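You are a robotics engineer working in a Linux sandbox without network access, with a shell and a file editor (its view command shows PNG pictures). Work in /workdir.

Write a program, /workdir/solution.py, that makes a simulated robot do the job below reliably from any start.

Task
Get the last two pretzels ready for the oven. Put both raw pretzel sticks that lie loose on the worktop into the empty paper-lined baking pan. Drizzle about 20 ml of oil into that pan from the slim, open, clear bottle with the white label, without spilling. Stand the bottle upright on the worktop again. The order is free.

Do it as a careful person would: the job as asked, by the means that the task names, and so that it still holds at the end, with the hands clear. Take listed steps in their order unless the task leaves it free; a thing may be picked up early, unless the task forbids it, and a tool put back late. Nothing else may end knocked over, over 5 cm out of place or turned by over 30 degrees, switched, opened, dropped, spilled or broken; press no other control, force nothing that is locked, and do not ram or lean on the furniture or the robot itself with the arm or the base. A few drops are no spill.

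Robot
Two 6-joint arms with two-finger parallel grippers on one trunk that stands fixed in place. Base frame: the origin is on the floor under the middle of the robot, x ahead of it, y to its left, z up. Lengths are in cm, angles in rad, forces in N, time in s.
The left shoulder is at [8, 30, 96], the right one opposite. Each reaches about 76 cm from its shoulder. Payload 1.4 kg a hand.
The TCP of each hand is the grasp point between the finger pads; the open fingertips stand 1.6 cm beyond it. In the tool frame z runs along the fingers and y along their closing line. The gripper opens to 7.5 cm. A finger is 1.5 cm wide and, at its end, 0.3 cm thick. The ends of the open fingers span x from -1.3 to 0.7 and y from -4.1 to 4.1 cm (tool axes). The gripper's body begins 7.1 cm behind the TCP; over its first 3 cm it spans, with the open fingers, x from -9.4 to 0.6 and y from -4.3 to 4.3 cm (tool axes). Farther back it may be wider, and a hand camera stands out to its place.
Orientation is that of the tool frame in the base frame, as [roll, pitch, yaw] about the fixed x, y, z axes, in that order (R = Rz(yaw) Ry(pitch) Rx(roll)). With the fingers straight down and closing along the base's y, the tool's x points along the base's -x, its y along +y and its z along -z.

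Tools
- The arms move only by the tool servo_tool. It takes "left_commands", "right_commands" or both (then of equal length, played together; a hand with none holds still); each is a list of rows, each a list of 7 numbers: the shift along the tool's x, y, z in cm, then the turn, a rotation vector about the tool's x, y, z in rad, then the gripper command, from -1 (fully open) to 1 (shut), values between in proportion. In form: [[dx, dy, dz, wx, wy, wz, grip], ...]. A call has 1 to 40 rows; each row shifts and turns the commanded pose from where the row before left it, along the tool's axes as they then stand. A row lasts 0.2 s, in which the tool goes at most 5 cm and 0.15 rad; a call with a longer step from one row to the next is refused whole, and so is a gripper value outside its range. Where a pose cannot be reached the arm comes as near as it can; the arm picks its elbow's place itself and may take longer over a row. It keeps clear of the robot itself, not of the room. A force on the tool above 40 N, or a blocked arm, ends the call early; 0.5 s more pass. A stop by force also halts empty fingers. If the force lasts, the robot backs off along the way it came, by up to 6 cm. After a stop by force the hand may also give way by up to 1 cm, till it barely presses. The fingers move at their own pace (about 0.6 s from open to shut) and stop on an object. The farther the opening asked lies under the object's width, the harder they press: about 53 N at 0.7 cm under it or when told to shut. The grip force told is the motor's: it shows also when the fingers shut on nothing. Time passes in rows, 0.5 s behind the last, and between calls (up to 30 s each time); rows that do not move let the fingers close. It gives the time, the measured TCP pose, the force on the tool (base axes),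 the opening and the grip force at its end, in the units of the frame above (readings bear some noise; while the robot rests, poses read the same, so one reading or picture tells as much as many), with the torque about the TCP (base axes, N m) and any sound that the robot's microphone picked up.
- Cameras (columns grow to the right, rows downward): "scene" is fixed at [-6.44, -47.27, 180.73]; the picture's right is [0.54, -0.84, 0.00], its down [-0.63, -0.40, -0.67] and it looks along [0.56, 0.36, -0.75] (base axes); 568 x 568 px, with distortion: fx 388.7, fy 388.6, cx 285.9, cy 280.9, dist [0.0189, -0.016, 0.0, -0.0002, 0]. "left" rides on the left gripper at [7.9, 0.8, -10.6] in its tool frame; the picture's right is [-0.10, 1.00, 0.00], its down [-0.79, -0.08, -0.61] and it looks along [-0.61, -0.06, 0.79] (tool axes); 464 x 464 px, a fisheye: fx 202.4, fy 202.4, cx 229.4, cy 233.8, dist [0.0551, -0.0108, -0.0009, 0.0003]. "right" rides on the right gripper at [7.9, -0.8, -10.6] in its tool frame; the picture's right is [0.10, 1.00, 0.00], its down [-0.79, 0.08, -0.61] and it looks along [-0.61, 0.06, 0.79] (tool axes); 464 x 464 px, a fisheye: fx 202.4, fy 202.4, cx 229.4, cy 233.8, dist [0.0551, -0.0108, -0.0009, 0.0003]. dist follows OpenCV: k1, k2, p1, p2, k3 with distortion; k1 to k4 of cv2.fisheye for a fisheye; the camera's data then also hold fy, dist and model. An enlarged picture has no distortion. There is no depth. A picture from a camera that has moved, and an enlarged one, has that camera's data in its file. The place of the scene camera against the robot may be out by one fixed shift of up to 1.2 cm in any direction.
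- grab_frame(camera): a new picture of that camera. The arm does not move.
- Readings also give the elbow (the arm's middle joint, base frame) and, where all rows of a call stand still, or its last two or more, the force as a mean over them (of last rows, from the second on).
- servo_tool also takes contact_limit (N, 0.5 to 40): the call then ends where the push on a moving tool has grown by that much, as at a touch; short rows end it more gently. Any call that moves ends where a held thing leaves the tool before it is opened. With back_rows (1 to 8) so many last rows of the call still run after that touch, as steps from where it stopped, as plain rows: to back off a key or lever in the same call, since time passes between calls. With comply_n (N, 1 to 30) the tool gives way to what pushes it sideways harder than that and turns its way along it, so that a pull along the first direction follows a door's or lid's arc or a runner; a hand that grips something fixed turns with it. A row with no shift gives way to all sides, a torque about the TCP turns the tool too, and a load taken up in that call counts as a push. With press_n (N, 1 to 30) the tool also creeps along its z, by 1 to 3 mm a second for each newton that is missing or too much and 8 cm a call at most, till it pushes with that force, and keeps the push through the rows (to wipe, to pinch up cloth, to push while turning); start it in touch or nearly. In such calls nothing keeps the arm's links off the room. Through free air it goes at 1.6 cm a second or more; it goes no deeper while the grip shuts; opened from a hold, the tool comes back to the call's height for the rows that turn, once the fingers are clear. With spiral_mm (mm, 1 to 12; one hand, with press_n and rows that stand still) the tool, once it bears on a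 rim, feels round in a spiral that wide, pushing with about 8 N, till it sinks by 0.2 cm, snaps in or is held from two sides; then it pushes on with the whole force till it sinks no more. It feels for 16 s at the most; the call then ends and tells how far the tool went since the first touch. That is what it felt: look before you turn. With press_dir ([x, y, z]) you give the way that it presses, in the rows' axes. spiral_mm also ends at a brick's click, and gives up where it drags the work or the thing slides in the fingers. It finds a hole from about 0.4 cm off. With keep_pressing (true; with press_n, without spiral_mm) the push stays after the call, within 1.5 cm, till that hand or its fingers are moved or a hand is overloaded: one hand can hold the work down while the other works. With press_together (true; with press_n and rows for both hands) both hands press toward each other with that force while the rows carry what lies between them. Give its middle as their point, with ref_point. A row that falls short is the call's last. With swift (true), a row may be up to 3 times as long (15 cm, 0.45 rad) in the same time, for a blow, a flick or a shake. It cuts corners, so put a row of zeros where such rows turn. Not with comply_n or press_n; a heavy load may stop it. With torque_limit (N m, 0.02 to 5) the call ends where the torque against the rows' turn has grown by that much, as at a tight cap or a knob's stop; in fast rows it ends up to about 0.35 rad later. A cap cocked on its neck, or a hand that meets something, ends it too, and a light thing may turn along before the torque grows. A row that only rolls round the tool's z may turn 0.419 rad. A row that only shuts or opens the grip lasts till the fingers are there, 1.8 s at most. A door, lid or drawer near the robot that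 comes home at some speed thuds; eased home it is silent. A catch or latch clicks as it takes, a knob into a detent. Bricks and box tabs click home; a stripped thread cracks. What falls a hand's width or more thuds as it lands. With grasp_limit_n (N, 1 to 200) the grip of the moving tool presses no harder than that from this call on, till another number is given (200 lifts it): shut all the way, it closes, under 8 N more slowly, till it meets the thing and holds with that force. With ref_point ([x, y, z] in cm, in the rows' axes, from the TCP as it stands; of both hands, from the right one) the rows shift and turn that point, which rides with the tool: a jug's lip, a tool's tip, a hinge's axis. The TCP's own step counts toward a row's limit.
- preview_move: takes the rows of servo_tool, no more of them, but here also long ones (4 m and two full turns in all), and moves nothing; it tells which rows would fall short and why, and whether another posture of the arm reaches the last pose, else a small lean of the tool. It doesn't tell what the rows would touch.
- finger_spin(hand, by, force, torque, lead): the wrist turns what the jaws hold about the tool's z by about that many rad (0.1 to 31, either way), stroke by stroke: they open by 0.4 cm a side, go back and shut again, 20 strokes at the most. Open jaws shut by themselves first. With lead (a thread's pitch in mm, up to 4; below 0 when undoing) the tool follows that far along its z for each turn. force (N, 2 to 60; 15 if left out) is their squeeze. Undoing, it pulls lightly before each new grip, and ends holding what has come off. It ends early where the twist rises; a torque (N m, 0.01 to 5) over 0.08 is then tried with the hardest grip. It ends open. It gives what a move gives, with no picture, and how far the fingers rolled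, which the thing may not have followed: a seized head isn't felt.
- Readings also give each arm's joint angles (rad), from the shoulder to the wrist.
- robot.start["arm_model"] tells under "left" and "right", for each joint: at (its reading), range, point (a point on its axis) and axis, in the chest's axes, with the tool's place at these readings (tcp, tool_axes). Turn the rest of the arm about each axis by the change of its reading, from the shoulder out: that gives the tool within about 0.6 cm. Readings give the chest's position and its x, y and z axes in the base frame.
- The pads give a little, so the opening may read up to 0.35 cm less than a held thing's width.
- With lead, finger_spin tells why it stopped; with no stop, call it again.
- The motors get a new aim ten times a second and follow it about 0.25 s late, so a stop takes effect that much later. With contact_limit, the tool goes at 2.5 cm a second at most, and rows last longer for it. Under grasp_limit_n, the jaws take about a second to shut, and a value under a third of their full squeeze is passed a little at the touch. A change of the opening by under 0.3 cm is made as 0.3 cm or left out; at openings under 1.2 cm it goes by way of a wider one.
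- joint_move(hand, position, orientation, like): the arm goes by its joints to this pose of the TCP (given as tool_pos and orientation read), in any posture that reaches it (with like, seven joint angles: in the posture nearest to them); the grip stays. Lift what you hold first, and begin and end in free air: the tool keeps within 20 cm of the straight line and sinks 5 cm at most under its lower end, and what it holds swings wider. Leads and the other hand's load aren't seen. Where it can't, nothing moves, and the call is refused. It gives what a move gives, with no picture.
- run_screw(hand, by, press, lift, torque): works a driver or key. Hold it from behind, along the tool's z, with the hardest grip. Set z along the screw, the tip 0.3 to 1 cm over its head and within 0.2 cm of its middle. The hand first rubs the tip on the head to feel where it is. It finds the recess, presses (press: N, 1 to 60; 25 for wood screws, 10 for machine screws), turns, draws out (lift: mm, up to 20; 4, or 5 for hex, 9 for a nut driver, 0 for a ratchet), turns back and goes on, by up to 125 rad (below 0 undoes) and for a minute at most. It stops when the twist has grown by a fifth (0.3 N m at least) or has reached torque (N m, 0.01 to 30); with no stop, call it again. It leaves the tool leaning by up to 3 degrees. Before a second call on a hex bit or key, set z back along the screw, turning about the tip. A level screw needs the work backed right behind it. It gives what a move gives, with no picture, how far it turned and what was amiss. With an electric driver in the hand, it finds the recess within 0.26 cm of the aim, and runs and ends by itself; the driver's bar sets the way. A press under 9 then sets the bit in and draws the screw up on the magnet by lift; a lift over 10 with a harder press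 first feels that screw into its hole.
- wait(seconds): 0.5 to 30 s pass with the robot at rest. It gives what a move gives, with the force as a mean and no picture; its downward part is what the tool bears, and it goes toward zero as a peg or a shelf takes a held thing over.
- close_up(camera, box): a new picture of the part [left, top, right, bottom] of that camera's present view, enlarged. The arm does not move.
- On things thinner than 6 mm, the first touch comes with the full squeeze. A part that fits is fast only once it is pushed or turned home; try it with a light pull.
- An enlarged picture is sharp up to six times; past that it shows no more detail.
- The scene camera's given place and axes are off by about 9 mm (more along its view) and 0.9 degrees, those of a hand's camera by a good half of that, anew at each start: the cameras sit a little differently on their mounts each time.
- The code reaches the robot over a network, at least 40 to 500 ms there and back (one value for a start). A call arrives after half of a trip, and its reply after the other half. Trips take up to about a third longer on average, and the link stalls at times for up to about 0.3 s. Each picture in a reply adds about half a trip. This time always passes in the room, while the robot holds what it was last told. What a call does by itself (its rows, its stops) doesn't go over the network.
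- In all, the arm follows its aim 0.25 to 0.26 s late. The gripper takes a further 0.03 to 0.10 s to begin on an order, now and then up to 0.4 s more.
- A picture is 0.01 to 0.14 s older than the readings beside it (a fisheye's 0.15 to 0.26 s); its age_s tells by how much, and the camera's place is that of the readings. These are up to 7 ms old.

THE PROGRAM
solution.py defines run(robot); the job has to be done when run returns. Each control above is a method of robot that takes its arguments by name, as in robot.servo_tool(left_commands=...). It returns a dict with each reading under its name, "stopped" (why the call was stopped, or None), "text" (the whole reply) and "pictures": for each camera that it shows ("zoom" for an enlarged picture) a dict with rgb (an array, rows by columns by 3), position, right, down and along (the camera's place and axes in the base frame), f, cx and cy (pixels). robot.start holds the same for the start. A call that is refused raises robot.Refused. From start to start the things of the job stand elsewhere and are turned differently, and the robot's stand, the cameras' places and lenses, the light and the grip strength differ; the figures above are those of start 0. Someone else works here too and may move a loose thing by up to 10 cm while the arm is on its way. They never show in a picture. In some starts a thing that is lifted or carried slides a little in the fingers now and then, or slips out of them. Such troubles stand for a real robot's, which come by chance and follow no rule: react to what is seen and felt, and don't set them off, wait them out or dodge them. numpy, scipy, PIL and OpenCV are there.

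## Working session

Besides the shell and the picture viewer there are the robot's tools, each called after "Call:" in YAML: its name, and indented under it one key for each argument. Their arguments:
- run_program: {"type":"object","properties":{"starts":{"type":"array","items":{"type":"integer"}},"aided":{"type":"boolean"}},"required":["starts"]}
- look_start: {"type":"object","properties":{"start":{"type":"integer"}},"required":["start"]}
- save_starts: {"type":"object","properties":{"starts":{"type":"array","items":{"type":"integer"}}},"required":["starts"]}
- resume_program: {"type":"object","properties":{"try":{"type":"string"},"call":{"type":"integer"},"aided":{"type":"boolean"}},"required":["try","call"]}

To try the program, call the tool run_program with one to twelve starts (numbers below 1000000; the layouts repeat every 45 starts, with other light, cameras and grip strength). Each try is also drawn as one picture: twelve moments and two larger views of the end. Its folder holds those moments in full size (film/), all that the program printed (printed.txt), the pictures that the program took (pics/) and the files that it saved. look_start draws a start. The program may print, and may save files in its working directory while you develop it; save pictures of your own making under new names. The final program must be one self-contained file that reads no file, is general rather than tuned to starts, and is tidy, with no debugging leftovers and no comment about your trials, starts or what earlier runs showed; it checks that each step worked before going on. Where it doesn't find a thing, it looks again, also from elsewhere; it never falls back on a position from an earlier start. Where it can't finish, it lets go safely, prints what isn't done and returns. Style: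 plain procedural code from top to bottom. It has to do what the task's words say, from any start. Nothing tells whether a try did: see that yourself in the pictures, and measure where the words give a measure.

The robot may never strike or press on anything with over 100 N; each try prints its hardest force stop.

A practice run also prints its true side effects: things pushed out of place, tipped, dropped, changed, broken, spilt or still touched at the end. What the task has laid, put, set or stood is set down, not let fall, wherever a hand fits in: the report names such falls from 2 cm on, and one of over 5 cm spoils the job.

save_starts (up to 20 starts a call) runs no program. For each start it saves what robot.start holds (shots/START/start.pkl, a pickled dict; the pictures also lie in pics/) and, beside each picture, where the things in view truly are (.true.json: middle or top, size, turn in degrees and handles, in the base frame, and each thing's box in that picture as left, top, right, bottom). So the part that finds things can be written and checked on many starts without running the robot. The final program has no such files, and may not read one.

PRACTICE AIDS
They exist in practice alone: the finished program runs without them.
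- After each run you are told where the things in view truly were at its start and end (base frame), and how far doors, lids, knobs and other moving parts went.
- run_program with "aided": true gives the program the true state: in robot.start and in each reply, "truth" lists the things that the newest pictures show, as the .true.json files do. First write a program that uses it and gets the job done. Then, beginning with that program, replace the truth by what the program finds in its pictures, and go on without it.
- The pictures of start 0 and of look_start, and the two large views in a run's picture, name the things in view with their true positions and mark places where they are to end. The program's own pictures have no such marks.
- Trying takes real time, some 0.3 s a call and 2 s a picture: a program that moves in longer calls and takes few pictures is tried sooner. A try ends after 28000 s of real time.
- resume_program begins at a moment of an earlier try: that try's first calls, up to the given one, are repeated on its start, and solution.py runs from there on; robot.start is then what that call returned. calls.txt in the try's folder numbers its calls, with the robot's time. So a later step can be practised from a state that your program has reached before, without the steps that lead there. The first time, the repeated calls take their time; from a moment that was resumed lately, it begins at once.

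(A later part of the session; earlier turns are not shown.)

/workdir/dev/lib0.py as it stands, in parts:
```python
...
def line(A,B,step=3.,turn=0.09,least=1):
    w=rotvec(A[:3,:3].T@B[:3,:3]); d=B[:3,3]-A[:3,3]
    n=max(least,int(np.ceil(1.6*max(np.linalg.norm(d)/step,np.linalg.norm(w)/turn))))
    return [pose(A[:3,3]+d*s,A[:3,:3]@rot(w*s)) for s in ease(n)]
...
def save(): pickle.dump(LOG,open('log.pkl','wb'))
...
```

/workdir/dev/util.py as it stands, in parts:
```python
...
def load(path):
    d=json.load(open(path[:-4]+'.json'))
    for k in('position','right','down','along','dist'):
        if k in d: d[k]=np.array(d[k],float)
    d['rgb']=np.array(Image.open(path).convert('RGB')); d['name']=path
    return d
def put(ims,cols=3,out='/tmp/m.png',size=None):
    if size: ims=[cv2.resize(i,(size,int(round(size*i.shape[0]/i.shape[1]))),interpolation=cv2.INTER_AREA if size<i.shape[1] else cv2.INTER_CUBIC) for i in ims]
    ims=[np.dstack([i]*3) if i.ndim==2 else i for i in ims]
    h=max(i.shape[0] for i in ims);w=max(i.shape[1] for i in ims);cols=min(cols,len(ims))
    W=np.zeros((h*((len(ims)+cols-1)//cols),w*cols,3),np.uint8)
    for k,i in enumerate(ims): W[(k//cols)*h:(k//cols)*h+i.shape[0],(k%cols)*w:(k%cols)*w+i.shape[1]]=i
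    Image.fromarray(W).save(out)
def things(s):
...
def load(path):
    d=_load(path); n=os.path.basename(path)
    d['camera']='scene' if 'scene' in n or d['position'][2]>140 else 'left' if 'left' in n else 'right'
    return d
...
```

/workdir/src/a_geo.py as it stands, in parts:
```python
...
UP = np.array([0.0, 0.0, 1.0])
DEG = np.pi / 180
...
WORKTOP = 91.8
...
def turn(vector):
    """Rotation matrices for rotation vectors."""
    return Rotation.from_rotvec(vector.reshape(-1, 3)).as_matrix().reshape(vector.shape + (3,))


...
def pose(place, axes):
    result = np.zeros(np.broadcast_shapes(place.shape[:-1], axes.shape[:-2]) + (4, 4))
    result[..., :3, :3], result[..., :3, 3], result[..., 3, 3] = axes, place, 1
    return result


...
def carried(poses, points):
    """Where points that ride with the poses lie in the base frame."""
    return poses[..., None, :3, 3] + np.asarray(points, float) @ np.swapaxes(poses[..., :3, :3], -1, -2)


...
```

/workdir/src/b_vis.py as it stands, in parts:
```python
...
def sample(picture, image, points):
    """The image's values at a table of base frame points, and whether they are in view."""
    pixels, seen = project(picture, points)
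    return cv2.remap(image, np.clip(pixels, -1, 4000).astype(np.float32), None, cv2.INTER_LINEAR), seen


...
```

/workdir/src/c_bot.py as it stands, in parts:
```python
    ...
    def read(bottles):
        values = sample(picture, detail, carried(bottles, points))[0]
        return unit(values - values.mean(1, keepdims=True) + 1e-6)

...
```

Call:
run_program:
  starts: [315,317,321,325,327,331,334,337,344,347,354,357]
  aided: false

```text
start 315: the program ran to its end; ended at 307 s after 175 calls; force stops 0; side effects: none; picture: runs/034_start315/film.png
truly, at the start (base frame, cm): pretzel stick middle [49.2, 5.9, 92.8]; baking pan middle [58.0, -24.7, 92.7], turned 0.0 degrees; pretzel stick middle [58.7, 3.7, 92.9]; oil bottle middle [56.6, -57.0, 102.1], turned 109.0 degrees; worktop top [74.0, -74.0, 91.8], turned -90.0 degrees; parchment sheet middle [57.4, -24.1, 92.7], its own corners [[44.1, -44.4, 94.0], [70.9, -44.1, 93.9], [70.8, -4.0, 94.0], [44.0, -4.0, 94.6]], 99% lying open; gap cover strip middle [65.1, 20.2, 91.2], turned -90.0 degrees; cutlery drawer middle [62.5, -52.2, 77.0], slid to 0.0 (shut 0.0, open 40.0); utensil drawer middle [62.4, -4.4, 77.0], slid to 0.0 (shut 0.0, open 40.0); oil bottle cap middle [57.0, -65.0, 92.5], turned -90.0 degrees; oven door middle [39.9, 59.6, 57.2], turned to -0.0 degrees (shut 0.0, open 88.0)
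truly, at the end (base frame, cm): pretzel stick middle [55.5, -19.8, 93.3]; baking pan middle [58.0, -24.7, 92.7], turned 0.0 degrees; pretzel stick middle [55.8, -33.5, 93.6]; oil bottle middle [57.8, -57.6, 102.1], turned 109.0 degrees; worktop top [74.0, -74.0, 91.8], turned -90.0 degrees; parchment sheet middle [55.6, -24.4, 93.0], its own corners [[43.0, -45.0, 95.0], [69.2, -44.2, 94.0], [68.6, -4.1, 93.9], [41.8, -4.5, 95.2]], 96% lying open
truly, parts that move: cutlery drawer slides from 0 (shut) to 400 (open) mm: 0 at the start, 0 to 0 on the way, 0 at the end; utensil drawer slides from 0 (shut) to 400 (open) mm: 0 at the start, 0 to 0 on the way, 0 at the end; oven door turns from 0 (shut) to 88 (open) degrees: -0 at the start, -0 to -0 on the way, -0 at the end; corn starch box flap turns from 0 (shut) to 170 (open) degrees: 100 at the start, 100 to 100 on the way, 100 at the end; baking soda box flap turns from 0 (shut) to 170 (open) degrees: 84 at the start, 84 to 84 on the way, 84 at the end; right front burner knob turns from 0 (shut) to 290 (open) degrees: 0 at the start, 0 to 0 on the way, 0 at the end; linen drawer slides from 0 (shut) to 400 (open) mm: 0 at the start, 0 to 0 on the way, 0 at the end
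Sticks laid in the pan: 2. Oil poured: 19.4 ml.

start 317: the program ran to its end; ended at 299 s after 180 calls; force stops 0; side effects: none; picture: runs/034_start317/film.png
truly, at the start (base frame, cm): pretzel stick middle [39.2, 25.9, 92.8]; baking pan middle [46.7, -5.0, 92.7], turned -97.0 degrees; pretzel stick middle [48.7, 23.7, 92.9]; oil bottle middle [48.8, -36.7, 102.1], turned 169.0 degrees; worktop top [64.0, -54.0, 91.8], turned -90.0 degrees; oil bottle cap middle [47.0, -45.0, 92.5], turned -90.0 degrees; gap cover strip middle [55.1, 40.2, 91.2], turned -90.0 degrees; utensil drawer middle [52.4, 15.6, 77.0], slid to 0.0 (shut 0.0, open 40.0); pastry brush middle [60.0, -47.0, 92.4], turned -86.0 degrees; parchment sheet middle [47.4, -4.5, 92.7], its own corners [[28.8, 11.3, 93.9], [25.8, -15.3, 93.9], [65.6, -20.4, 94.0], [69.0, 6.2, 94.6]], 100% lying open; cutlery drawer middle [52.5, -32.2, 77.0], slid to 0.0 (shut 0.0, open 40.0)
truly, at the end (base frame, cm): pretzel stick middle [39.1, -4.1, 93.3]; baking pan middle [46.7, -5.0, 92.7], turned -97.0 degrees; pretzel stick middle [55.4, -3.8, 93.4]; oil bottle middle [49.7, -36.7, 102.1], turned 172.0 degrees; worktop top [64.0, -54.0, 91.8], turned -90.0 degrees; oil bottle cap middle [47.0, -45.0, 92.5], turned -90.0 degrees; gap cover strip middle [55.1, 40.2, 91.2], turned -90.0 degrees; parchment sheet middle [47.2, -4.9, 92.7], its own corners [[28.9, 11.1, 93.9], [25.6, -15.4, 94.0], [65.4, -20.9, 93.5], [68.7, 5.6, 94.8]], 99% lying open
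truly, parts that move: utensil drawer slides from 0 (shut) to 400 (open) mm: 0 at the start, 0 to 0 on the way, 0 at the end; cutlery drawer slides from 0 (shut) to 400 (open) mm: 0 at the start, 0 to 0 on the way, 0 at the end; corn starch box flap turns from 0 (shut) to 170 (open) degrees: 100 at the start, 100 to 100 on the way, 100 at the end; right front burner knob turns from 0 (shut) to 290 (open) degrees: 0 at the start, 0 to 0 on the way, 0 at the end; baking soda box flap turns from 0 (shut) to 170 (open) degrees: 84 at the start, 84 to 84 on the way, 84 at the end
Sticks laid in the pan: 2. Oil poured: 19.6 ml.

start 321: the program ran to its end; ended at 339 s after 191 calls; force stops 0; side effects: none; picture: runs/034_start321/film.png
truly, at the start (base frame, cm): pretzel stick middle [49.2, 15.9, 92.8]; baking pan middle [61.0, -13.0, 92.7], turned -90.0 degrees; pretzel stick middle [58.7, 13.7, 92.9]; oil bottle middle [44.9, -33.0, 102.1], turned -19.0 degrees; worktop top [74.0, -64.0, 91.8], turned -90.0 degrees; parchment sheet middle [61.6, -12.4, 92.7], its own corners [[41.3, 0.9, 94.0], [41.5, -25.8, 93.9], [81.7, -25.9, 94.0], [81.7, 0.9, 94.6]], 99% lying open; gap cover strip middle [65.1, 30.2, 91.2], turned -90.0 degrees; cutlery drawer middle [62.5, -42.2, 77.0], slid to 0.0 (shut 0.0, open 40.0); utensil drawer middle [62.4, 5.6, 77.0], slid to 0.0 (shut 0.0, open 40.0); oil bottle cap middle [57.0, -55.0, 92.5], turned -90.0 degrees
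truly, at the end (base frame, cm): pretzel stick middle [60.6, -16.4, 93.6]; baking pan middle [61.0, -12.8, 92.7], turned -90.0 degrees; pretzel stick middle [56.3, -1.4, 93.8]; oil bottle middle [46.3, -33.0, 102.1], turned -18.0 degrees; worktop top [74.0, -64.0, 91.8], turned -90.0 degrees
truly, parts that move: cutlery drawer slides from 0 (shut) to 400 (open) mm: 0 at the start, 0 to 0 on the way, 0 at the end; utensil drawer slides from 0 (shut) to 400 (open) mm: 0 at the start, 0 to 0 on the way, 0 at the end; corn starch box flap turns from 0 (shut) to 170 (open) degrees: 100 at the start, 100 to 100 on the way, 100 at the end; baking soda box flap turns from 0 (shut) to 170 (open) degrees: 84 at the start, 84 to 84 on the way, 84 at the end
Sticks laid in the pan: 2. Oil poured: 19.4 ml.

start 325: the program ran to its end; ended at 255 s after 150 calls; force stops 0; side effects: none; picture: runs/034_start325/film.png
truly, at the start (base frame, cm): pretzel stick middle [44.2, 15.9, 92.8]; baking pan middle [56.0, -13.0, 92.7], turned -90.0 degrees; pretzel stick middle [53.7, 13.7, 92.9]; oil bottle middle [57.2, -37.8, 102.1], turned 81.0 degrees; worktop top [69.0, -64.0, 91.8], turned -90.0 degrees; oil bottle cap middle [52.0, -55.0, 92.5], turned -90.0 degrees; cutlery drawer middle [57.5, -42.2, 77.0], slid to 0.0 (shut 0.0, open 40.0); gap cover strip middle [60.1, 30.2, 91.2], turned -90.0 degrees; utensil drawer middle [57.4, 5.6, 77.0], slid to 0.0 (shut 0.0, open 40.0); parchment sheet middle [56.6, -12.4, 92.7], its own corners [[36.3, 0.9, 94.0], [36.5, -25.8, 93.9], [76.7, -25.9, 94.0], [76.7, 0.9, 94.6]], 99% lying open; pastry brush middle [65.0, -57.0, 92.4], turned -86.0 degrees; ramekin middle [71.0, -40.0, 94.1], turned -90.0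 degrees
truly, at the end (base frame, cm): pretzel stick middle [59.0, -15.9, 93.3]; baking pan middle [56.0, -13.0, 92.7], turned -90.0 degrees; pretzel stick middle [54.9, -6.5, 93.4]; oil bottle middle [58.5, -38.3, 102.1], turned 69.0 degrees; worktop top [69.0, -64.0, 91.8], turned -90.0 degrees; gap cover strip middle [60.1, 30.2, 91.2], turned -90.0 degrees; parchment sheet middle [56.7, -11.9, 92.8], its own corners [[35.9, -0.3, 94.2], [37.7, -27.0, 93.9], [77.5, -23.5, 94.7], [75.6, 3.2, 95.1]], 99% lying open; oil bottle cap middle [52.0, -55.0, 92.5], turned -90.0 degrees
truly, parts that move: cutlery drawer slides from 0 (shut) to 400 (open) mm: 0 at the start, 0 to 0 on the way, 0 at the end; utensil drawer slides from 0 (shut) to 400 (open) mm: 0 at the start, 0 to 0 on the way, 0 at the end; corn starch box flap turns from 0 (shut) to 170 (open) degrees: 100 at the start, 100 to 100 on the way, 100 at the end; baking soda box flap turns from 0 (shut) to 170 (open) degrees: 84 at the start, 84 to 84 on the way, 84 at the end
Sticks laid in the pan: 2. Oil poured: 20.8 ml.

start 327: the program ran to its end; ended at 308 s after 173 calls; force stops 0; side effects: none; picture: runs/034_start327/film.png
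truly, at the start (base frame, cm): pretzel stick middle [44.2, 20.9, 92.8]; baking pan middle [56.0, -8.0, 92.7], turned -90.0 degrees; pretzel stick middle [53.7, 18.7, 92.9]; oil bottle middle [56.5, -37.5, 102.1], turned -86.0 degrees; worktop top [69.0, -59.0, 91.8], turned -90.0 degrees; oil bottle cap middle [52.0, -50.0, 92.5], turned -90.0 degrees; cutlery drawer middle [57.5, -37.2, 77.0], slid to 0.0 (shut 0.0, open 40.0); gap cover strip middle [60.1, 35.2, 91.2], turned -90.0 degrees; utensil drawer middle [57.4, 10.6, 77.0], slid to 0.0 (shut 0.0, open 40.0); pastry brush middle [65.0, -52.0, 92.4], turned -86.0 degrees; parchment sheet middle [56.6, -7.4, 92.7], its own corners [[36.3, 5.9, 94.0], [36.5, -20.8, 93.9], [76.7, -20.9, 94.0], [76.7, 5.9, 94.6]], 99% lying open; ramekin middle [71.0, -35.0, 94.1], turned -90.0 degrees
truly, at the end (base frame, cm): pretzel stick middle [59.3, -7.1, 93.3]; baking pan middle [56.0, -8.0, 92.7], turned -90.0 degrees; pretzel stick middle [46.5, -8.6, 93.4]; oil bottle middle [57.7, -37.8, 102.1], turned -86.0 degrees; worktop top [69.0, -59.0, 91.8], turned -90.0 degrees; oil bottle cap middle [52.0, -50.0, 92.5], turned -90.0 degrees; gap cover strip middle [60.1, 35.2, 91.2], turned -90.0 degrees; parchment sheet middle [53.4, -7.6, 92.8], its own corners [[33.4, 6.0, 95.4], [33.3, -20.8, 95.2], [73.6, -21.2, 92.9], [74.0, 5.3, 93.4]], 100% lying open
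truly, parts that move: cutlery drawer slides from 0 (shut) to 400 (open) mm: 0 at the start, 0 to 0 on the way, 0 at the end; utensil drawer slides from 0 (shut) to 400 (open) mm: 0 at the start, 0 to 0 on the way, 0 at the end; right front burner knob turns from 0 (shut) to 290 (open) degrees: 0 at the start, 0 to 0 on the way, 0 at the end; baking soda box flap turns from 0 (shut) to 170 (open) degrees: 84 at the start, 84 to 84 on the way, 84 at the end; corn starch box flap turns from 0 (shut) to 170 (open) degrees: 100 at the start, 100 to 100 on the way, 100 at the end
Sticks laid in the pan: 2. Oil poured: 19.2 ml.

start 331: the program ran to its end; ended at 303 s after 170 calls; force stops 0; side effects: none; picture: runs/034_start331/film.png
truly, at the start (base frame, cm): pretzel stick middle [39.2, 25.9, 92.8]; baking pan middle [51.0, -3.0, 92.7], turned -90.0 degrees; pretzel stick middle [48.7, 23.7, 92.9]; oil bottle middle [51.7, -26.8, 102.1], turned 35.0 degrees; worktop top [64.0, -54.0, 91.8], turned -90.0 degrees; oil bottle cap middle [47.0, -45.0, 92.5], turned -90.0 degrees; gap cover strip middle [55.1, 40.2, 91.2], turned -90.0 degrees; utensil drawer middle [52.4, 15.6, 77.0], slid to 0.0 (shut 0.0, open 40.0); pastry brush middle [60.0, -47.0, 92.4], turned -86.0 degrees; parchment sheet middle [51.6, -2.4, 92.7], its own corners [[31.3, 10.9, 94.0], [31.5, -15.8, 93.9], [71.7, -15.9, 94.0], [71.7, 10.9, 94.6]], 99% lying open; cutlery drawer middle [52.5, -32.2, 77.0], slid to 0.0 (shut 0.0, open 40.0)
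truly, at the end (base frame, cm): pretzel stick middle [43.2, -3.6, 93.3]; baking pan middle [51.0, -3.0, 92.7], turned -90.0 degrees; pretzel stick middle [57.5, 1.8, 93.4]; oil bottle middle [53.2, -26.8, 102.1], turned 40.0 degrees; worktop top [64.0, -54.0, 91.8], turned -90.0 degrees; oil bottle cap middle [47.0, -45.0, 92.5], turned -90.0 degrees; gap cover strip middle [55.1, 40.2, 91.2], turned -90.0 degrees; parchment sheet middle [52.0, -2.9, 92.8], its own corners [[32.7, 11.4, 94.4], [31.4, -15.2, 94.0], [71.7, -17.2, 94.0], [71.4, 9.6, 95.8]], 98% lying open
truly, parts that move: utensil drawer slides from 0 (shut) to 400 (open) mm: 0 at the start, 0 to 0 on the way, 0 at the end; cutlery drawer slides from 0 (shut) to 400 (open) mm: 0 at the start, 0 to 0 on the way, 0 at the end; corn starch box flap turns from 0 (shut) to 170 (open) degrees: 100 at the start, 100 to 100 on the way, 100 at the end; baking soda box flap turns from 0 (shut) to 170 (open) degrees: 84 at the start, 84 to 84 on the way, 84 at the end
Sticks laid in the pan: 2. Oil poured: 19.4 ml.

start 334: the program ran to its end; ended at 274 s after 169 calls; force stops 0; side effects: none; picture: runs/034_start334/film.png
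truly, at the start (base frame, cm): pretzel stick middle [30.6, 46.0, 92.8]; baking pan middle [58.8, 29.7, 92.7], turned -56.0 degrees; pretzel stick middle [38.9, 51.2, 92.9]; oil bottle middle [72.1, 0.4, 102.1], turned -33.0 degrees; worktop top [104.7, 7.1, 91.8], turned -45.0 degrees; gap cover strip middle [31.7, 67.4, 91.2], turned -45.0 degrees; utensil drawer middle [47.2, 48.1, 77.0], slid to 0.0 (shut 0.0, open 40.0); parchment sheet middle [59.0, 30.5, 92.7], its own corners [[34.7, 30.2, 93.9], [49.9, 8.2, 94.0], [83.1, 30.5, 94.0], [68.4, 52.8, 94.5]], 100% lying open
truly, at the end (base frame, cm): pretzel stick middle [53.8, 23.5, 93.3]; baking pan middle [58.8, 29.7, 92.7], turned -56.0 degrees; pretzel stick middle [65.5, 35.7, 93.4]; oil bottle middle [72.9, 1.2, 102.1], turned -33.0 degrees; worktop top [104.7, 7.1, 91.8], turned -45.0 degrees; parchment sheet middle [58.6, 29.7, 92.7], its own corners [[34.6, 29.5, 94.6], [49.5, 7.2, 93.6], [82.7, 29.9, 94.1], [67.7, 52.1, 94.2]], 100% lying open
truly, parts that move: utensil drawer slides from 0 (shut) to 400 (open) mm: 0 at the start, 0 to 0 on the way, 0 at the end; hood light switch turns from -10 (shut) to 10 (open) degrees: 10 at the start, 10 to 10 on the way, 10 at the end; corn starch box flap turns from 0 (shut) to 170 (open) degrees: 100 at the start, 100 to 100 on the way, 100 at the end; cutlery drawer slides from 0 (shut) to 400 (open) mm: 0 at the start, 0 to 0 on the way, 0 at the end; right front burner knob turns from 0 (shut) to 290 (open) degrees: 0 at the start, 0 to 0 on the way, 0 at the end; baking soda box flap turns from 0 (shut) to 170 (open) degrees: 84 at the start, 84 to 84 on the way, 84 at the end
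Sticks laid in the pan: 2. Oil poured: 19.4 ml.

start 337: the program ran to its end; ended at 299 s after 197 calls; force stops 0; side effects: none; picture: runs/034_start337/film.png
truly, at the start (base frame, cm): pretzel stick middle [39.2, 25.9, 92.8]; baking pan middle [47.2, -6.7, 92.7], turned 94.0 degrees; pretzel stick middle [48.7, 23.7, 92.9]; oil bottle middle [42.0, -29.0, 102.1], turned -120.0 degrees; worktop top [64.0, -54.0, 91.8], turned -90.0 degrees; oil bottle cap middle [47.0, -45.0, 92.5], turned -90.0 degrees; gap cover strip middle [55.1, 40.2, 91.2], turned -90.0 degrees; utensil drawer middle [52.4, 15.6, 77.0], slid to 0.0 (shut 0.0, open 40.0); pastry brush middle [60.0, -47.0, 92.4], turned -86.0 degrees; cutlery drawer middle [52.5, -32.2, 77.0], slid to 0.0 (shut 0.0, open 40.0); parchment sheet middle [46.7, -7.3, 92.7], its own corners [[67.9, -19.1, 94.0], [65.6, 7.5, 94.0], [25.7, 4.6, 94.0], [27.5, -22.1, 94.6]], 100% lying open
truly, at the end (base frame, cm): pretzel stick middle [39.0, -5.6, 93.3]; baking pan middle [47.2, -6.7, 92.7], turned 94.0 degrees; pretzel stick middle [51.3, -2.0, 93.4]; oil bottle middle [43.6, -29.2, 102.1], turned -121.0 degrees; worktop top [64.0, -54.0, 91.8], turned -90.0 degrees; oil bottle cap middle [47.0, -45.0, 92.5], turned -90.0 degrees; parchment sheet middle [47.7, -8.4, 92.8], its own corners [[69.2, -19.7, 94.6], [66.2, 6.8, 94.3], [26.4, 3.0, 93.8], [28.8, -23.6, 94.6]], 99% lying open; gap cover strip middle [55.1, 40.2, 91.2], turned -90.0 degrees
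truly, parts that move: utensil drawer slides from 0 (shut) to 400 (open) mm: 0 at the start, 0 to 0 on the way, 0 at the end; cutlery drawer slides from 0 (shut) to 400 (open) mm: 0 at the start, 0 to 0 on the way, 0 at the end; corn starch box flap turns from 0 (shut) to 170 (open) degrees: 100 at the start, 100 to 100 on the way, 100 at the end; baking soda box flap turns from 0 (shut) to 170 (open) degrees: 84 at the start, 84 to 84 on the way, 84 at the end
Sticks laid in the pan: 2. Oil poured: 19.6 ml.

start 344: the program ran to its end; ended at 279 s after 160 calls; force stops 0; side effects: none; picture: runs/034_start344/film.png
truly, at the start (base frame, cm): pretzel stick middle [49.2, 15.9, 92.8]; baking pan middle [61.0, -13.0, 92.7], turned -90.0 degrees; pretzel stick middle [58.7, 13.7, 92.9]; oil bottle middle [49.2, -35.0, 102.1], turned -23.0 degrees; worktop top [74.0, -64.0, 91.8], turned -90.0 degrees; gap cover strip middle [65.1, 30.2, 91.2], turned -90.0 degrees; parchment sheet middle [61.6, -12.4, 92.7], its own corners [[41.3, 0.9, 94.0], [41.5, -25.8, 93.9], [81.7, -25.9, 94.0], [81.7, 0.9, 94.6]], 99% lying open; cutlery drawer middle [62.5, -42.2, 77.0], slid to 0.0 (shut 0.0, open 40.0); oil bottle cap middle [57.0, -55.0, 92.5], turned -90.0 degrees; utensil drawer middle [62.4, 5.6, 77.0], slid to 0.0 (shut 0.0, open 40.0)
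truly, at the end (base frame, cm): pretzel stick middle [61.8, -17.9, 93.5]; baking pan middle [61.0, -13.0, 92.7], turned -90.0 degrees; pretzel stick middle [54.3, -7.1, 93.4]; oil bottle middle [50.7, -35.3, 102.1], turned -33.0 degrees; worktop top [74.0, -64.0, 91.8], turned -90.0 degrees
truly, parts that move: cutlery drawer slides from 0 (shut) to 400 (open) mm: 0 at the start, 0 to 0 on the way, 0 at the end; utensil drawer slides from 0 (shut) to 400 (open) mm: 0 at the start, 0 to 0 on the way, 0 at the end; corn starch box flap turns from 0 (shut) to 170 (open) degrees: 100 at the start, 100 to 100 on the way, 100 at the end; baking soda box flap turns from 0 (shut) to 170 (open) degrees: 84 at the start, 84 to 84 on the way, 84 at the end; right front burner knob turns from 0 (shut) to 290 (open) degrees: 0 at the start, 0 to 0 on the way, 0 at the end
Sticks laid in the pan: 2. Oil poured: 19.4 ml.

start 347: the program ran to its end; ended at 340 s after 162 calls; force stops 0; side effects: none; picture: runs/034_start347/film.png
truly, at the start (base frame, cm): pretzel stick middle [44.2, 10.9, 92.8]; baking pan middle [51.6, -16.9, 92.7], turned 99.0 degrees; pretzel stick middle [53.7, 8.7, 92.9]; oil bottle middle [53.0, -49.4, 102.1], turned 126.0 degrees; worktop top [69.0, -69.0, 91.8], turned -90.0 degrees; gap cover strip middle [60.1, 25.2, 91.2], turned -90.0 degrees; oil bottle cap middle [52.0, -60.0, 92.5], turned -90.0 degrees; parchment sheet middle [51.1, -17.6, 92.7], its own corners [[73.3, -27.4, 94.0], [68.7, -1.1, 93.9], [29.1, -7.6, 94.0], [33.4, -34.0, 94.6]], 100% lying open; cutlery drawer middle [57.5, -47.2, 77.0], slid to 0.0 (shut 0.0, open 40.0)
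truly, at the end (base frame, cm): pretzel stick middle [57.1, -8.1, 93.4]; baking pan middle [51.6, -16.9, 92.7], turned 99.0 degrees; pretzel stick middle [42.5, -17.2, 93.4]; oil bottle middle [54.2, -50.0, 102.1], turned 123.0 degrees; worktop top [69.0, -69.0, 91.8], turned -90.0 degrees; parchment sheet middle [51.9, -17.9, 92.7], its own corners [[74.1, -27.8, 94.3], [69.3, -1.4, 94.3], [29.9, -7.9, 93.9], [34.1, -34.3, 94.3]], 100% lying open; gap cover strip middle [60.1, 25.2, 91.2], turned -90.0 degrees; hood light switch middle [53.6, 44.1, 151.4], turned to 10.0 degrees (shut -10.0, open 10.0)
truly, parts that move: cutlery drawer slides from 0 (shut) to 400 (open) mm: 0 at the start, 0 to 0 on the way, 0 at the end; hood light switch turns from -10 (shut) to 10 (open) degrees: 10 at the start, 10 to 10 on the way, 10 at the end; utensil drawer slides from 0 (shut) to 400 (open) mm: 0 at the start, 0 to 0 on the way, 0 at the end; right front burner knob turns from 0 (shut) to 290 (open) degrees: 0 at the start, 0 to 0 on the way, 0 at the end; baking soda box flap turns from 0 (shut) to 170 (open) degrees: 84 at the start, 84 to 84 on the way, 84 at the end; corn starch box flap turns from 0 (shut) to 170 (open) degrees: 100 at the start, 100 to 100 on the way, 100 at the end
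Sticks laid in the pan: 2. Oil poured: 19.1 ml.

start 354: the program ran to its end; ended at 309 s after 191 calls; force stops 0; side effects: none; picture: runs/034_start354/film.png
truly, at the start (base frame, cm): pretzel stick middle [49.2, 10.9, 92.8]; baking pan middle [57.1, -19.3, 92.7], turned -72.0 degrees; pretzel stick middle [58.7, 8.7, 92.9]; oil bottle middle [47.6, -52.8, 102.1], turned 150.0 degrees; parchment sheet middle [57.5, -18.6, 92.7], its own corners [[34.0, -12.2, 94.0], [42.6, -37.5, 93.9], [80.7, -25.1, 94.0], [72.5, 0.4, 94.6]], 100% lying open; gap cover strip middle [65.1, 25.2, 91.2], turned -90.0 degrees; oil bottle cap middle [57.0, -60.0, 92.5], turned -90.0 degrees; cutlery drawer middle [62.5, -47.2, 77.0], slid to 0.0 (shut 0.0, open 40.0); utensil drawer middle [62.4, 0.6, 77.0], slid to 0.0 (shut 0.0, open 40.0)
truly, at the end (base frame, cm): pretzel stick middle [61.1, -27.2, 93.5]; baking pan middle [57.1, -19.3, 92.7], turned -72.0 degrees; pretzel stick middle [48.1, -11.3, 93.7]; oil bottle middle [48.7, -53.7, 102.1], turned 149.0 degrees; parchment sheet middle [59.5, -16.8, 92.8], its own corners [[36.7, -10.4, 95.2], [43.8, -35.4, 92.3], [82.6, -23.9, 94.3], [75.1, 1.8, 95.3]], 100% lying open
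truly, parts that move: cutlery drawer slides from 0 (shut) to 400 (open) mm: 0 at the start, 0 to 0 on the way, 0 at the end; utensil drawer slides from 0 (shut) to 400 (open) mm: 0 at the start, 0 to 0 on the way, 0 at the end; corn starch box flap turns from 0 (shut) to 170 (open) degrees: 100 at the start, 100 to 100 on the way, 100 at the end; baking soda box flap turns from 0 (shut) to 170 (open) degrees: 84 at the start, 84 to 84 on the way, 84 at the end
Sticks laid in the pan: 2. Oil poured: 19.3 ml.

start 357: the program ran to its end; ended at 331 s after 189 calls; force stops 0; side effects: none; picture: runs/034_start357/film.png
truly, at the start (base frame, cm): pretzel stick middle [49.2, -4.1, 92.8]; baking pan middle [58.0, -33.6, 92.7], turned 96.0 degrees; pretzel stick middle [58.7, -6.3, 92.9]; oil bottle middle [46.8, -64.4, 102.1], turned -178.0 degrees; worktop top [74.0, -84.0, 91.8], turned -90.0 degrees; parchment sheet middle [57.5, -34.2, 92.7], its own corners [[79.2, -45.1, 93.9], [75.9, -18.6, 93.9], [36.0, -23.1, 94.0], [39.0, -49.7, 94.6]], 100% lying open; gap cover strip middle [65.1, 10.2, 91.2], turned -90.0 degrees
truly, at the end (base frame, cm): pretzel stick middle [62.6, -27.3, 93.2]; baking pan middle [58.0, -33.6, 92.7], turned 96.0 degrees; pretzel stick middle [54.1, -39.7, 93.4]; oil bottle middle [47.8, -65.2, 102.1], turned -177.0 degrees; worktop top [74.0, -84.0, 91.8], turned -90.0 degrees; parchment sheet middle [56.1, -33.9, 92.7], its own corners [[78.0, -44.5, 93.0], [73.8, -18.0, 93.7], [34.7, -23.2, 94.8], [38.3, -49.8, 95.4]], 99% lying open; hood light switch middle [58.6, 29.1, 151.4], turned to 10.0 degrees (shut -10.0, open 10.0); hood fan switch middle [58.6, 35.6, 151.4], turned to -10.0 degrees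 (shut -10.0, open 10.0)
truly, parts that move: hood light switch turns from -10 (shut) to 10 (open) degrees: 10 at the start, 10 to 10 on the way, 10 at the end; utensil drawer slides from 0 (shut) to 400 (open) mm: 0 at the start, 0 to 0 on the way, 0 at the end; corn starch box flap turns from 0 (shut) to 170 (open) degrees: 100 at the start, 100 to 100 on the way, 100 at the end; baking soda box flap turns from 0 (shut) to 170 (open) degrees: 84 at the start, 84 to 84 on the way, 84 at the end; right front burner knob turns from 0 (shut) to 290 (open) degrees: 0 at the start, 0 to 0 on the way, 0 at the end; cutlery drawer slides from 0 (shut) to 400 (open) mm: 0 at the start, 0 to 0 on the way, 0 at the end; hood fan switch turns from -10 (shut) to 10 (open) degrees: -10 at the start, -10 to -10 on the way, -10 at the end
Sticks laid in the pan: 2. Oil poured: 19.1 ml.
```

View /workdir/runs/034_start321/film.png

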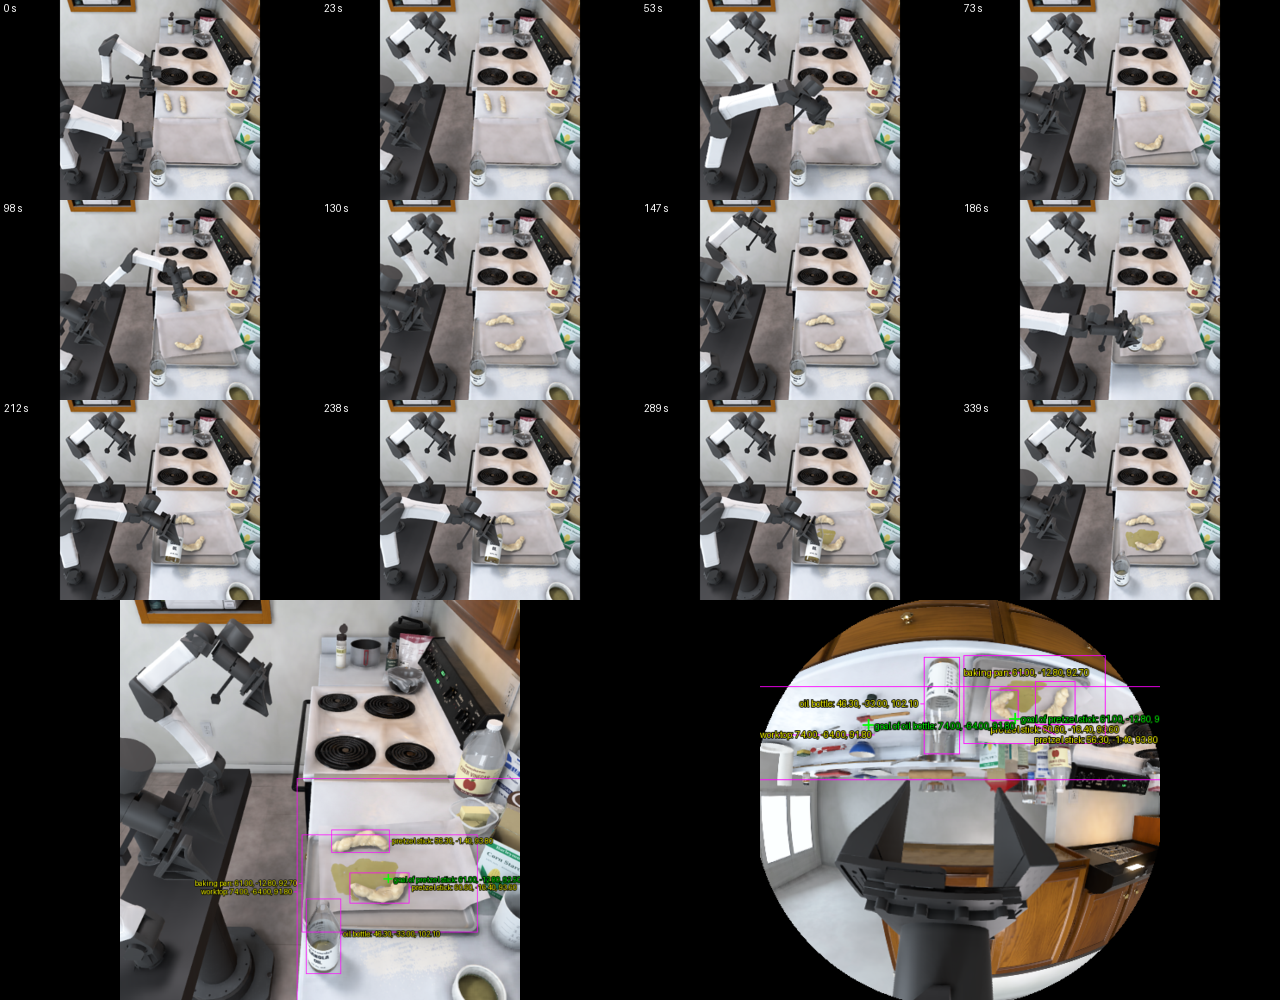

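```bash
cd /workdir; ls runs/034_start321 runs/034_start321/film; ls runs/034_start321/pics | grep png | tr '\n' ' '; cat dev/fe.py
```

```text
runs/034_start321:
calls.txt
film
film.png
pics
printed.txt
solution.py

runs/034_start321/film:
00_0s.png
01_23s.png
02_53s.png
03_73s.png
04_98s.png
05_130s.png
06_147s.png
07_186s.png
08_212s.png
09_238s.png
10_289s.png
11_339s.png
000_left.png 000_right.png 000_scene.png 004_right.png 005_left.png 006_scene.png 009_right.png 010_zoom.png 015_right.png 017_right.png 029_left.png 038_right.png 040_right.png 043_right.png 044_left.png 045_scene.png 047_right.png 048_zoom.png 053_left.png 055_left.png 067_right.png 077_left.png 079_left.png 081_right.png 083_left.png 084_scene.png 086_right.png 087_left.png 088_scene.png 090_right.png 091_zoom.png 094_right.png 095_left.png 096_scene.png 098_right.png 099_zoom.png 103_right.png 104_zoom.png 108_right.png 109_zoom.png 112_right.png 113_zoom.png 118_right.png 119_zoom.png 121_zoom.png 124_zoom.png 125_left.png 126_scene.png 127_right.png 129_right.png 131_right.png 135_zoom.png 138_zoom.png 141_zoom.png 145_zoom.png 146_left.png 147_scene.png 148_right.png 153_zoom.png 154_left.png 155_scene.png 156_right.png 160_zoom.png 162_left.png 163_scene.png 164_right.png 168_zoom.png 169_left.png 170_scene.png 171_right.png 175_zoom.png 176_left.png 177_scene.png 178_right.png 182_zoom.png 183_left.png 184_scene.png 185_right.png 189_zoom.png 190_left.png 191_scene.png 192_right.png 196_zoom.png 197_left.png 198_scene.png 199_right.png 203_zoom.png 207_zoom.png 209_zoom.png 211_zoom.png 218_right.png 219_zoom.png from lg import *
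# end of each try from the scene camera, rectified to the worktop around the pan
ims=[]
for d in sorted(glob.glob('/workdir/runs/%s'%sys.argv[1])):
    f=sorted(glob.glob(d+'/film/*'))
    if not f or not os.path.exists(d+'/log.pkl'): continue
    L=pickle.load(open(d+'/log.pkl','rb')); p=dict(L[0]['r']['pictures']['scene']); im=np.array(Image.open(f[-1]).convert('RGB')); H,W=load(d+'/pics/000_scene.png')['rgb'].shape[:2]; w=round(400*W/H); im=cv2.resize(im[:,320-w//2:320+w//2],(W,H),interpolation=cv2.INTER_CUBIC); p['rgb']=im
    pan=[e for e in L if e['f'] in('survey',)][-1]['a'][0].pan
    u,v=np.meshgrid(np.arange(-26,26,.125),np.arange(-21,21,.125)); g=carried(pan,np.dstack([u,-v,0*u+.3]).reshape(-1,3)).reshape(u.shape+(3,))
    o=sample(p,im,g)[0]; cv2.putText(o,d.split('start')[-1],(5,20),0,.7,(255,0,255),2); cv2.line(o,(10,325),(90,325),(255,0,0),2); ims.append(o)
put(ims,4)
print(im.shape)
```

```bash
cd /workdir/dev && cat > fe2.py <<'E'
from lg import *
import re
# end of each try from the scene camera, rectified around the true pan; args: glob, then x y yaw triples by start
PAN={}
exec(open('/workdir/dev/pans.py').read())
ims=[]
for d in sorted(glob.glob('/workdir/runs/%s'%sys.argv[1])):
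    s=int(d.split('start')[-1]); T=things(s%45); pan=T['baking pan']
    P=pose(np.array([*pan['centre'][:2],WORKTOP]),turn(UP*(pan['yaw']+90)*DEG))
    for f in ([d+'/pics/000_scene.png'] if len(sys.argv)>2 else [])+sorted(glob.glob(d+'/film/*'))[-1:]:
        p=load(d+'/pics/000_scene.png'); H,W=p['rgb'].shape[:2]
        if 'film' in f:
            im=np.array(Image.open(f).convert('RGB')); w=round(400*W/H); im=cv2.resize(im[:,320-w//2:320+w//2],(W,H),interpolation=cv2.INTER_CUBIC)
        else: im=p['rgb']
        p['rgb']=im
        u,v=np.meshgrid(np.arange(-26,26,.125),np.arange(-21,21,.125)); g=carried(P,np.dstack([u,-v,0*u+1.5]).reshape(-1,3)).reshape(u.shape+(3,))
        o=sample(p,im,g)[0]; cv2.putText(o,str(s),(5,20),0,.7,(255,0,255),2); cv2.line(o,(10,325),(50,325),(255,0,0),2); ims.append(o)
put(ims,4)
E
touch pans.py; python3 fe2.py '034*'
```

```text
(no output)
```

View /tmp/m.png

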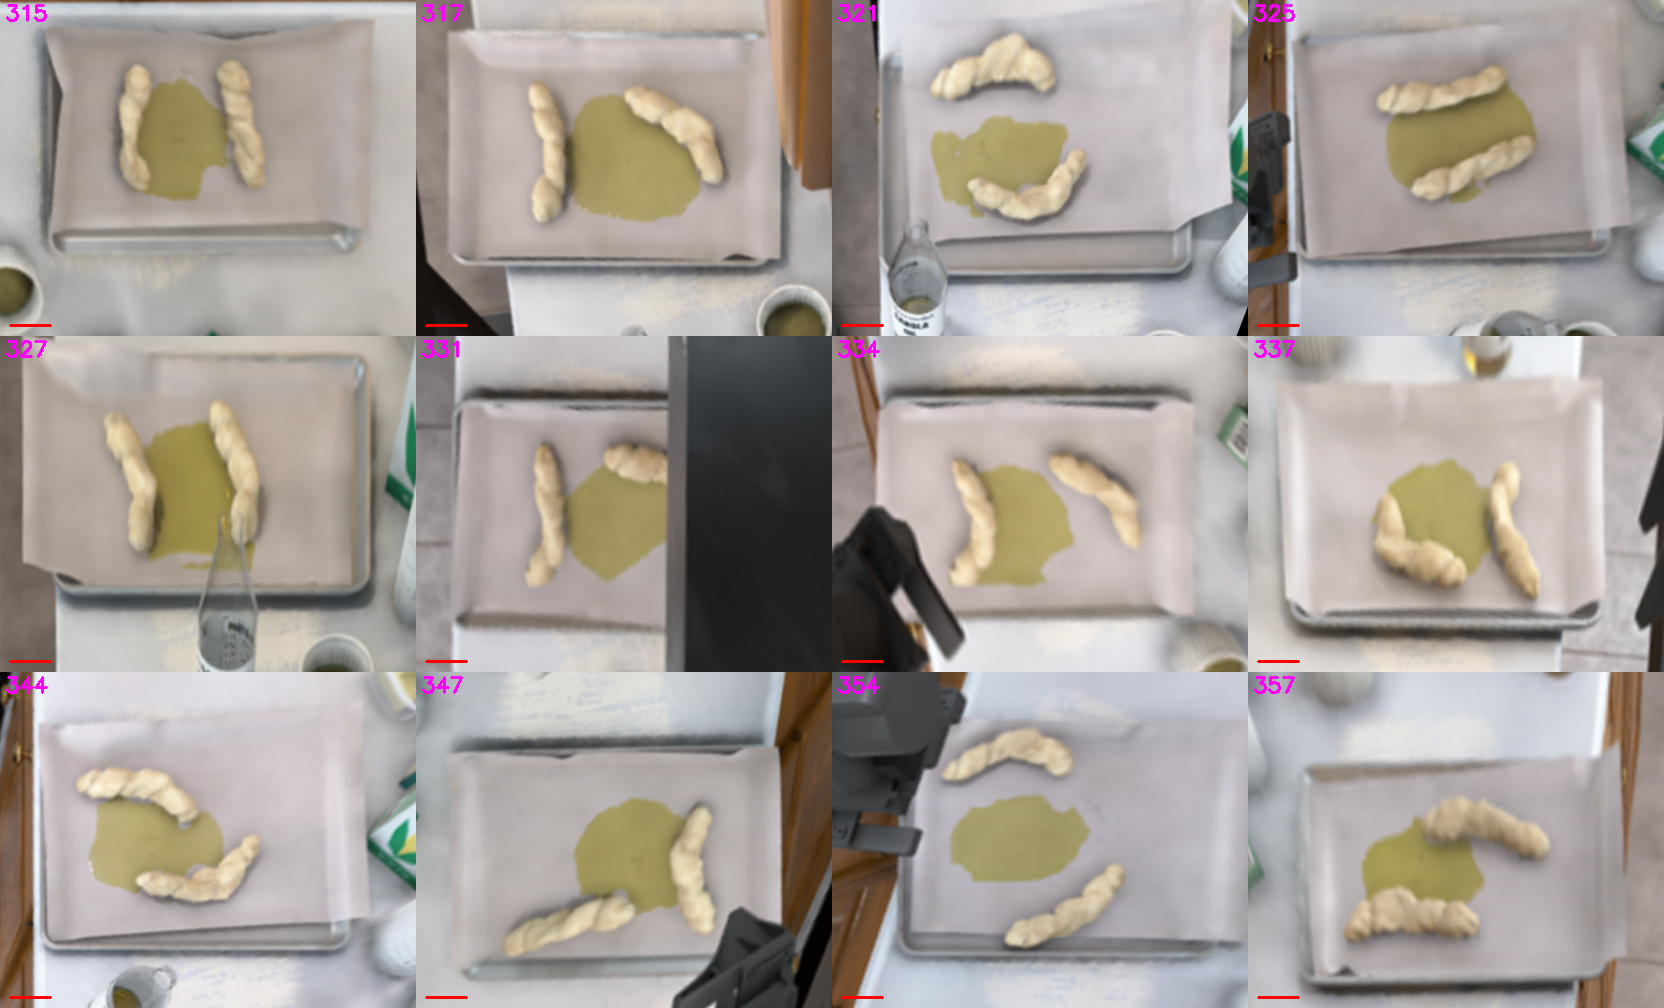

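```bash
cd /workdir/dev && python3 fe2.py '034_start321' 1 && python3 - <<'E'
from PIL import Image
im=Image.open('/tmp/m.png'); im=im.crop((0,0,832,336)).resize((1664,672),Image.BICUBIC); im.save('/tmp/m.png')
E
cut -c1-170 ../runs/034_start321/calls.txt | sed -n 15,48p
```

```text
15 35.5 s servo_tool
16 39.1 s servo_tool
17 40.1 s servo_tool
18 41.0 s servo_tool
19 43.6 s servo_tool
20 46.8 s servo_tool
21 53.4 s servo_tool
22 53.6 s grab_frame
23 55.8 s servo_tool
24 58.2 s servo_tool
25 59.7 s servo_tool
26 61.3 s servo_tool
27 64.2 s servo_tool
28 65.6 s servo_tool
29 65.8 s grab_frame
30 67.1 s servo_tool
31 67.4 s grab_frame
32 71.9 s servo_tool
33 72.2 s grab_frame
34 72.6 s grab_frame
35 73.0 s grab_frame
36 75.4 s servo_tool
37 75.7 s grab_frame
38 78.2 s close_up
39 80.1 s servo_tool
40 85.0 s servo_tool
41 85.3 s grab_frame
42 86.9 s servo_tool
43 87.3 s grab_frame
44 88.7 s servo_tool
45 89.7 s servo_tool
46 93.2 s servo_tool
47 94.2 s servo_tool
48 95.8 s servo_tool
```

View /tmp/m.png

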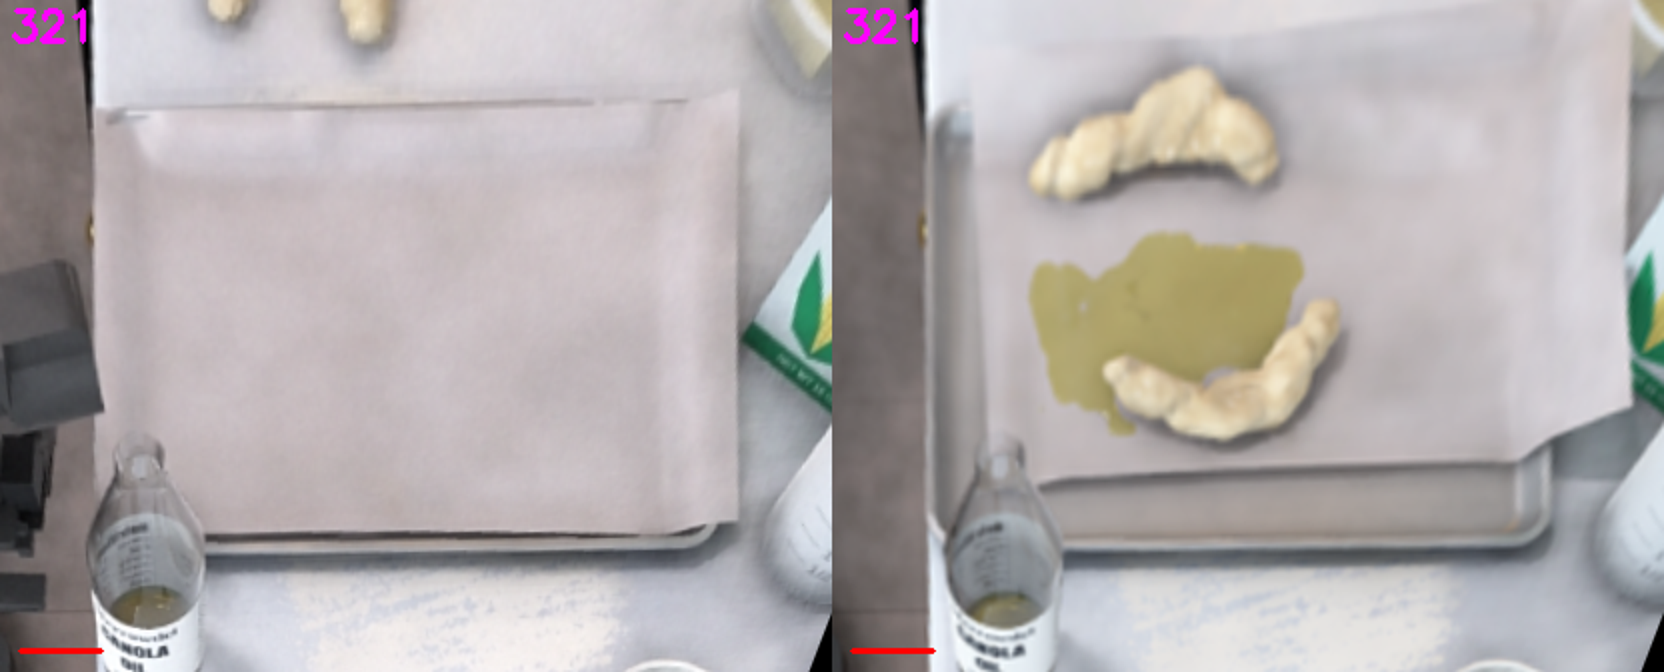

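```bash
cd /workdir/dev && cat m1.py; python3 m1.py 3 034_start321:017,029,038,040,043,044
```

```text
from util import *
import sys
ims=[]
for spec in sys.argv[2:]:
    run,ns=spec.split(':')
    for n in ns.split(','):
        f=glob.glob(f'/workdir/runs/{run}/pics/{n}_*.png')[0]; im=np.array(Image.open(f).convert('RGB'))
        im=cv2.resize(im,(464,464),interpolation=cv2.INTER_AREA); cv2.putText(im,run[9:]+' '+os.path.basename(f)[:-4],(5,20),0,.6,(255,0,255),2); ims.append(im)
put(ims,int(sys.argv[1]))
```

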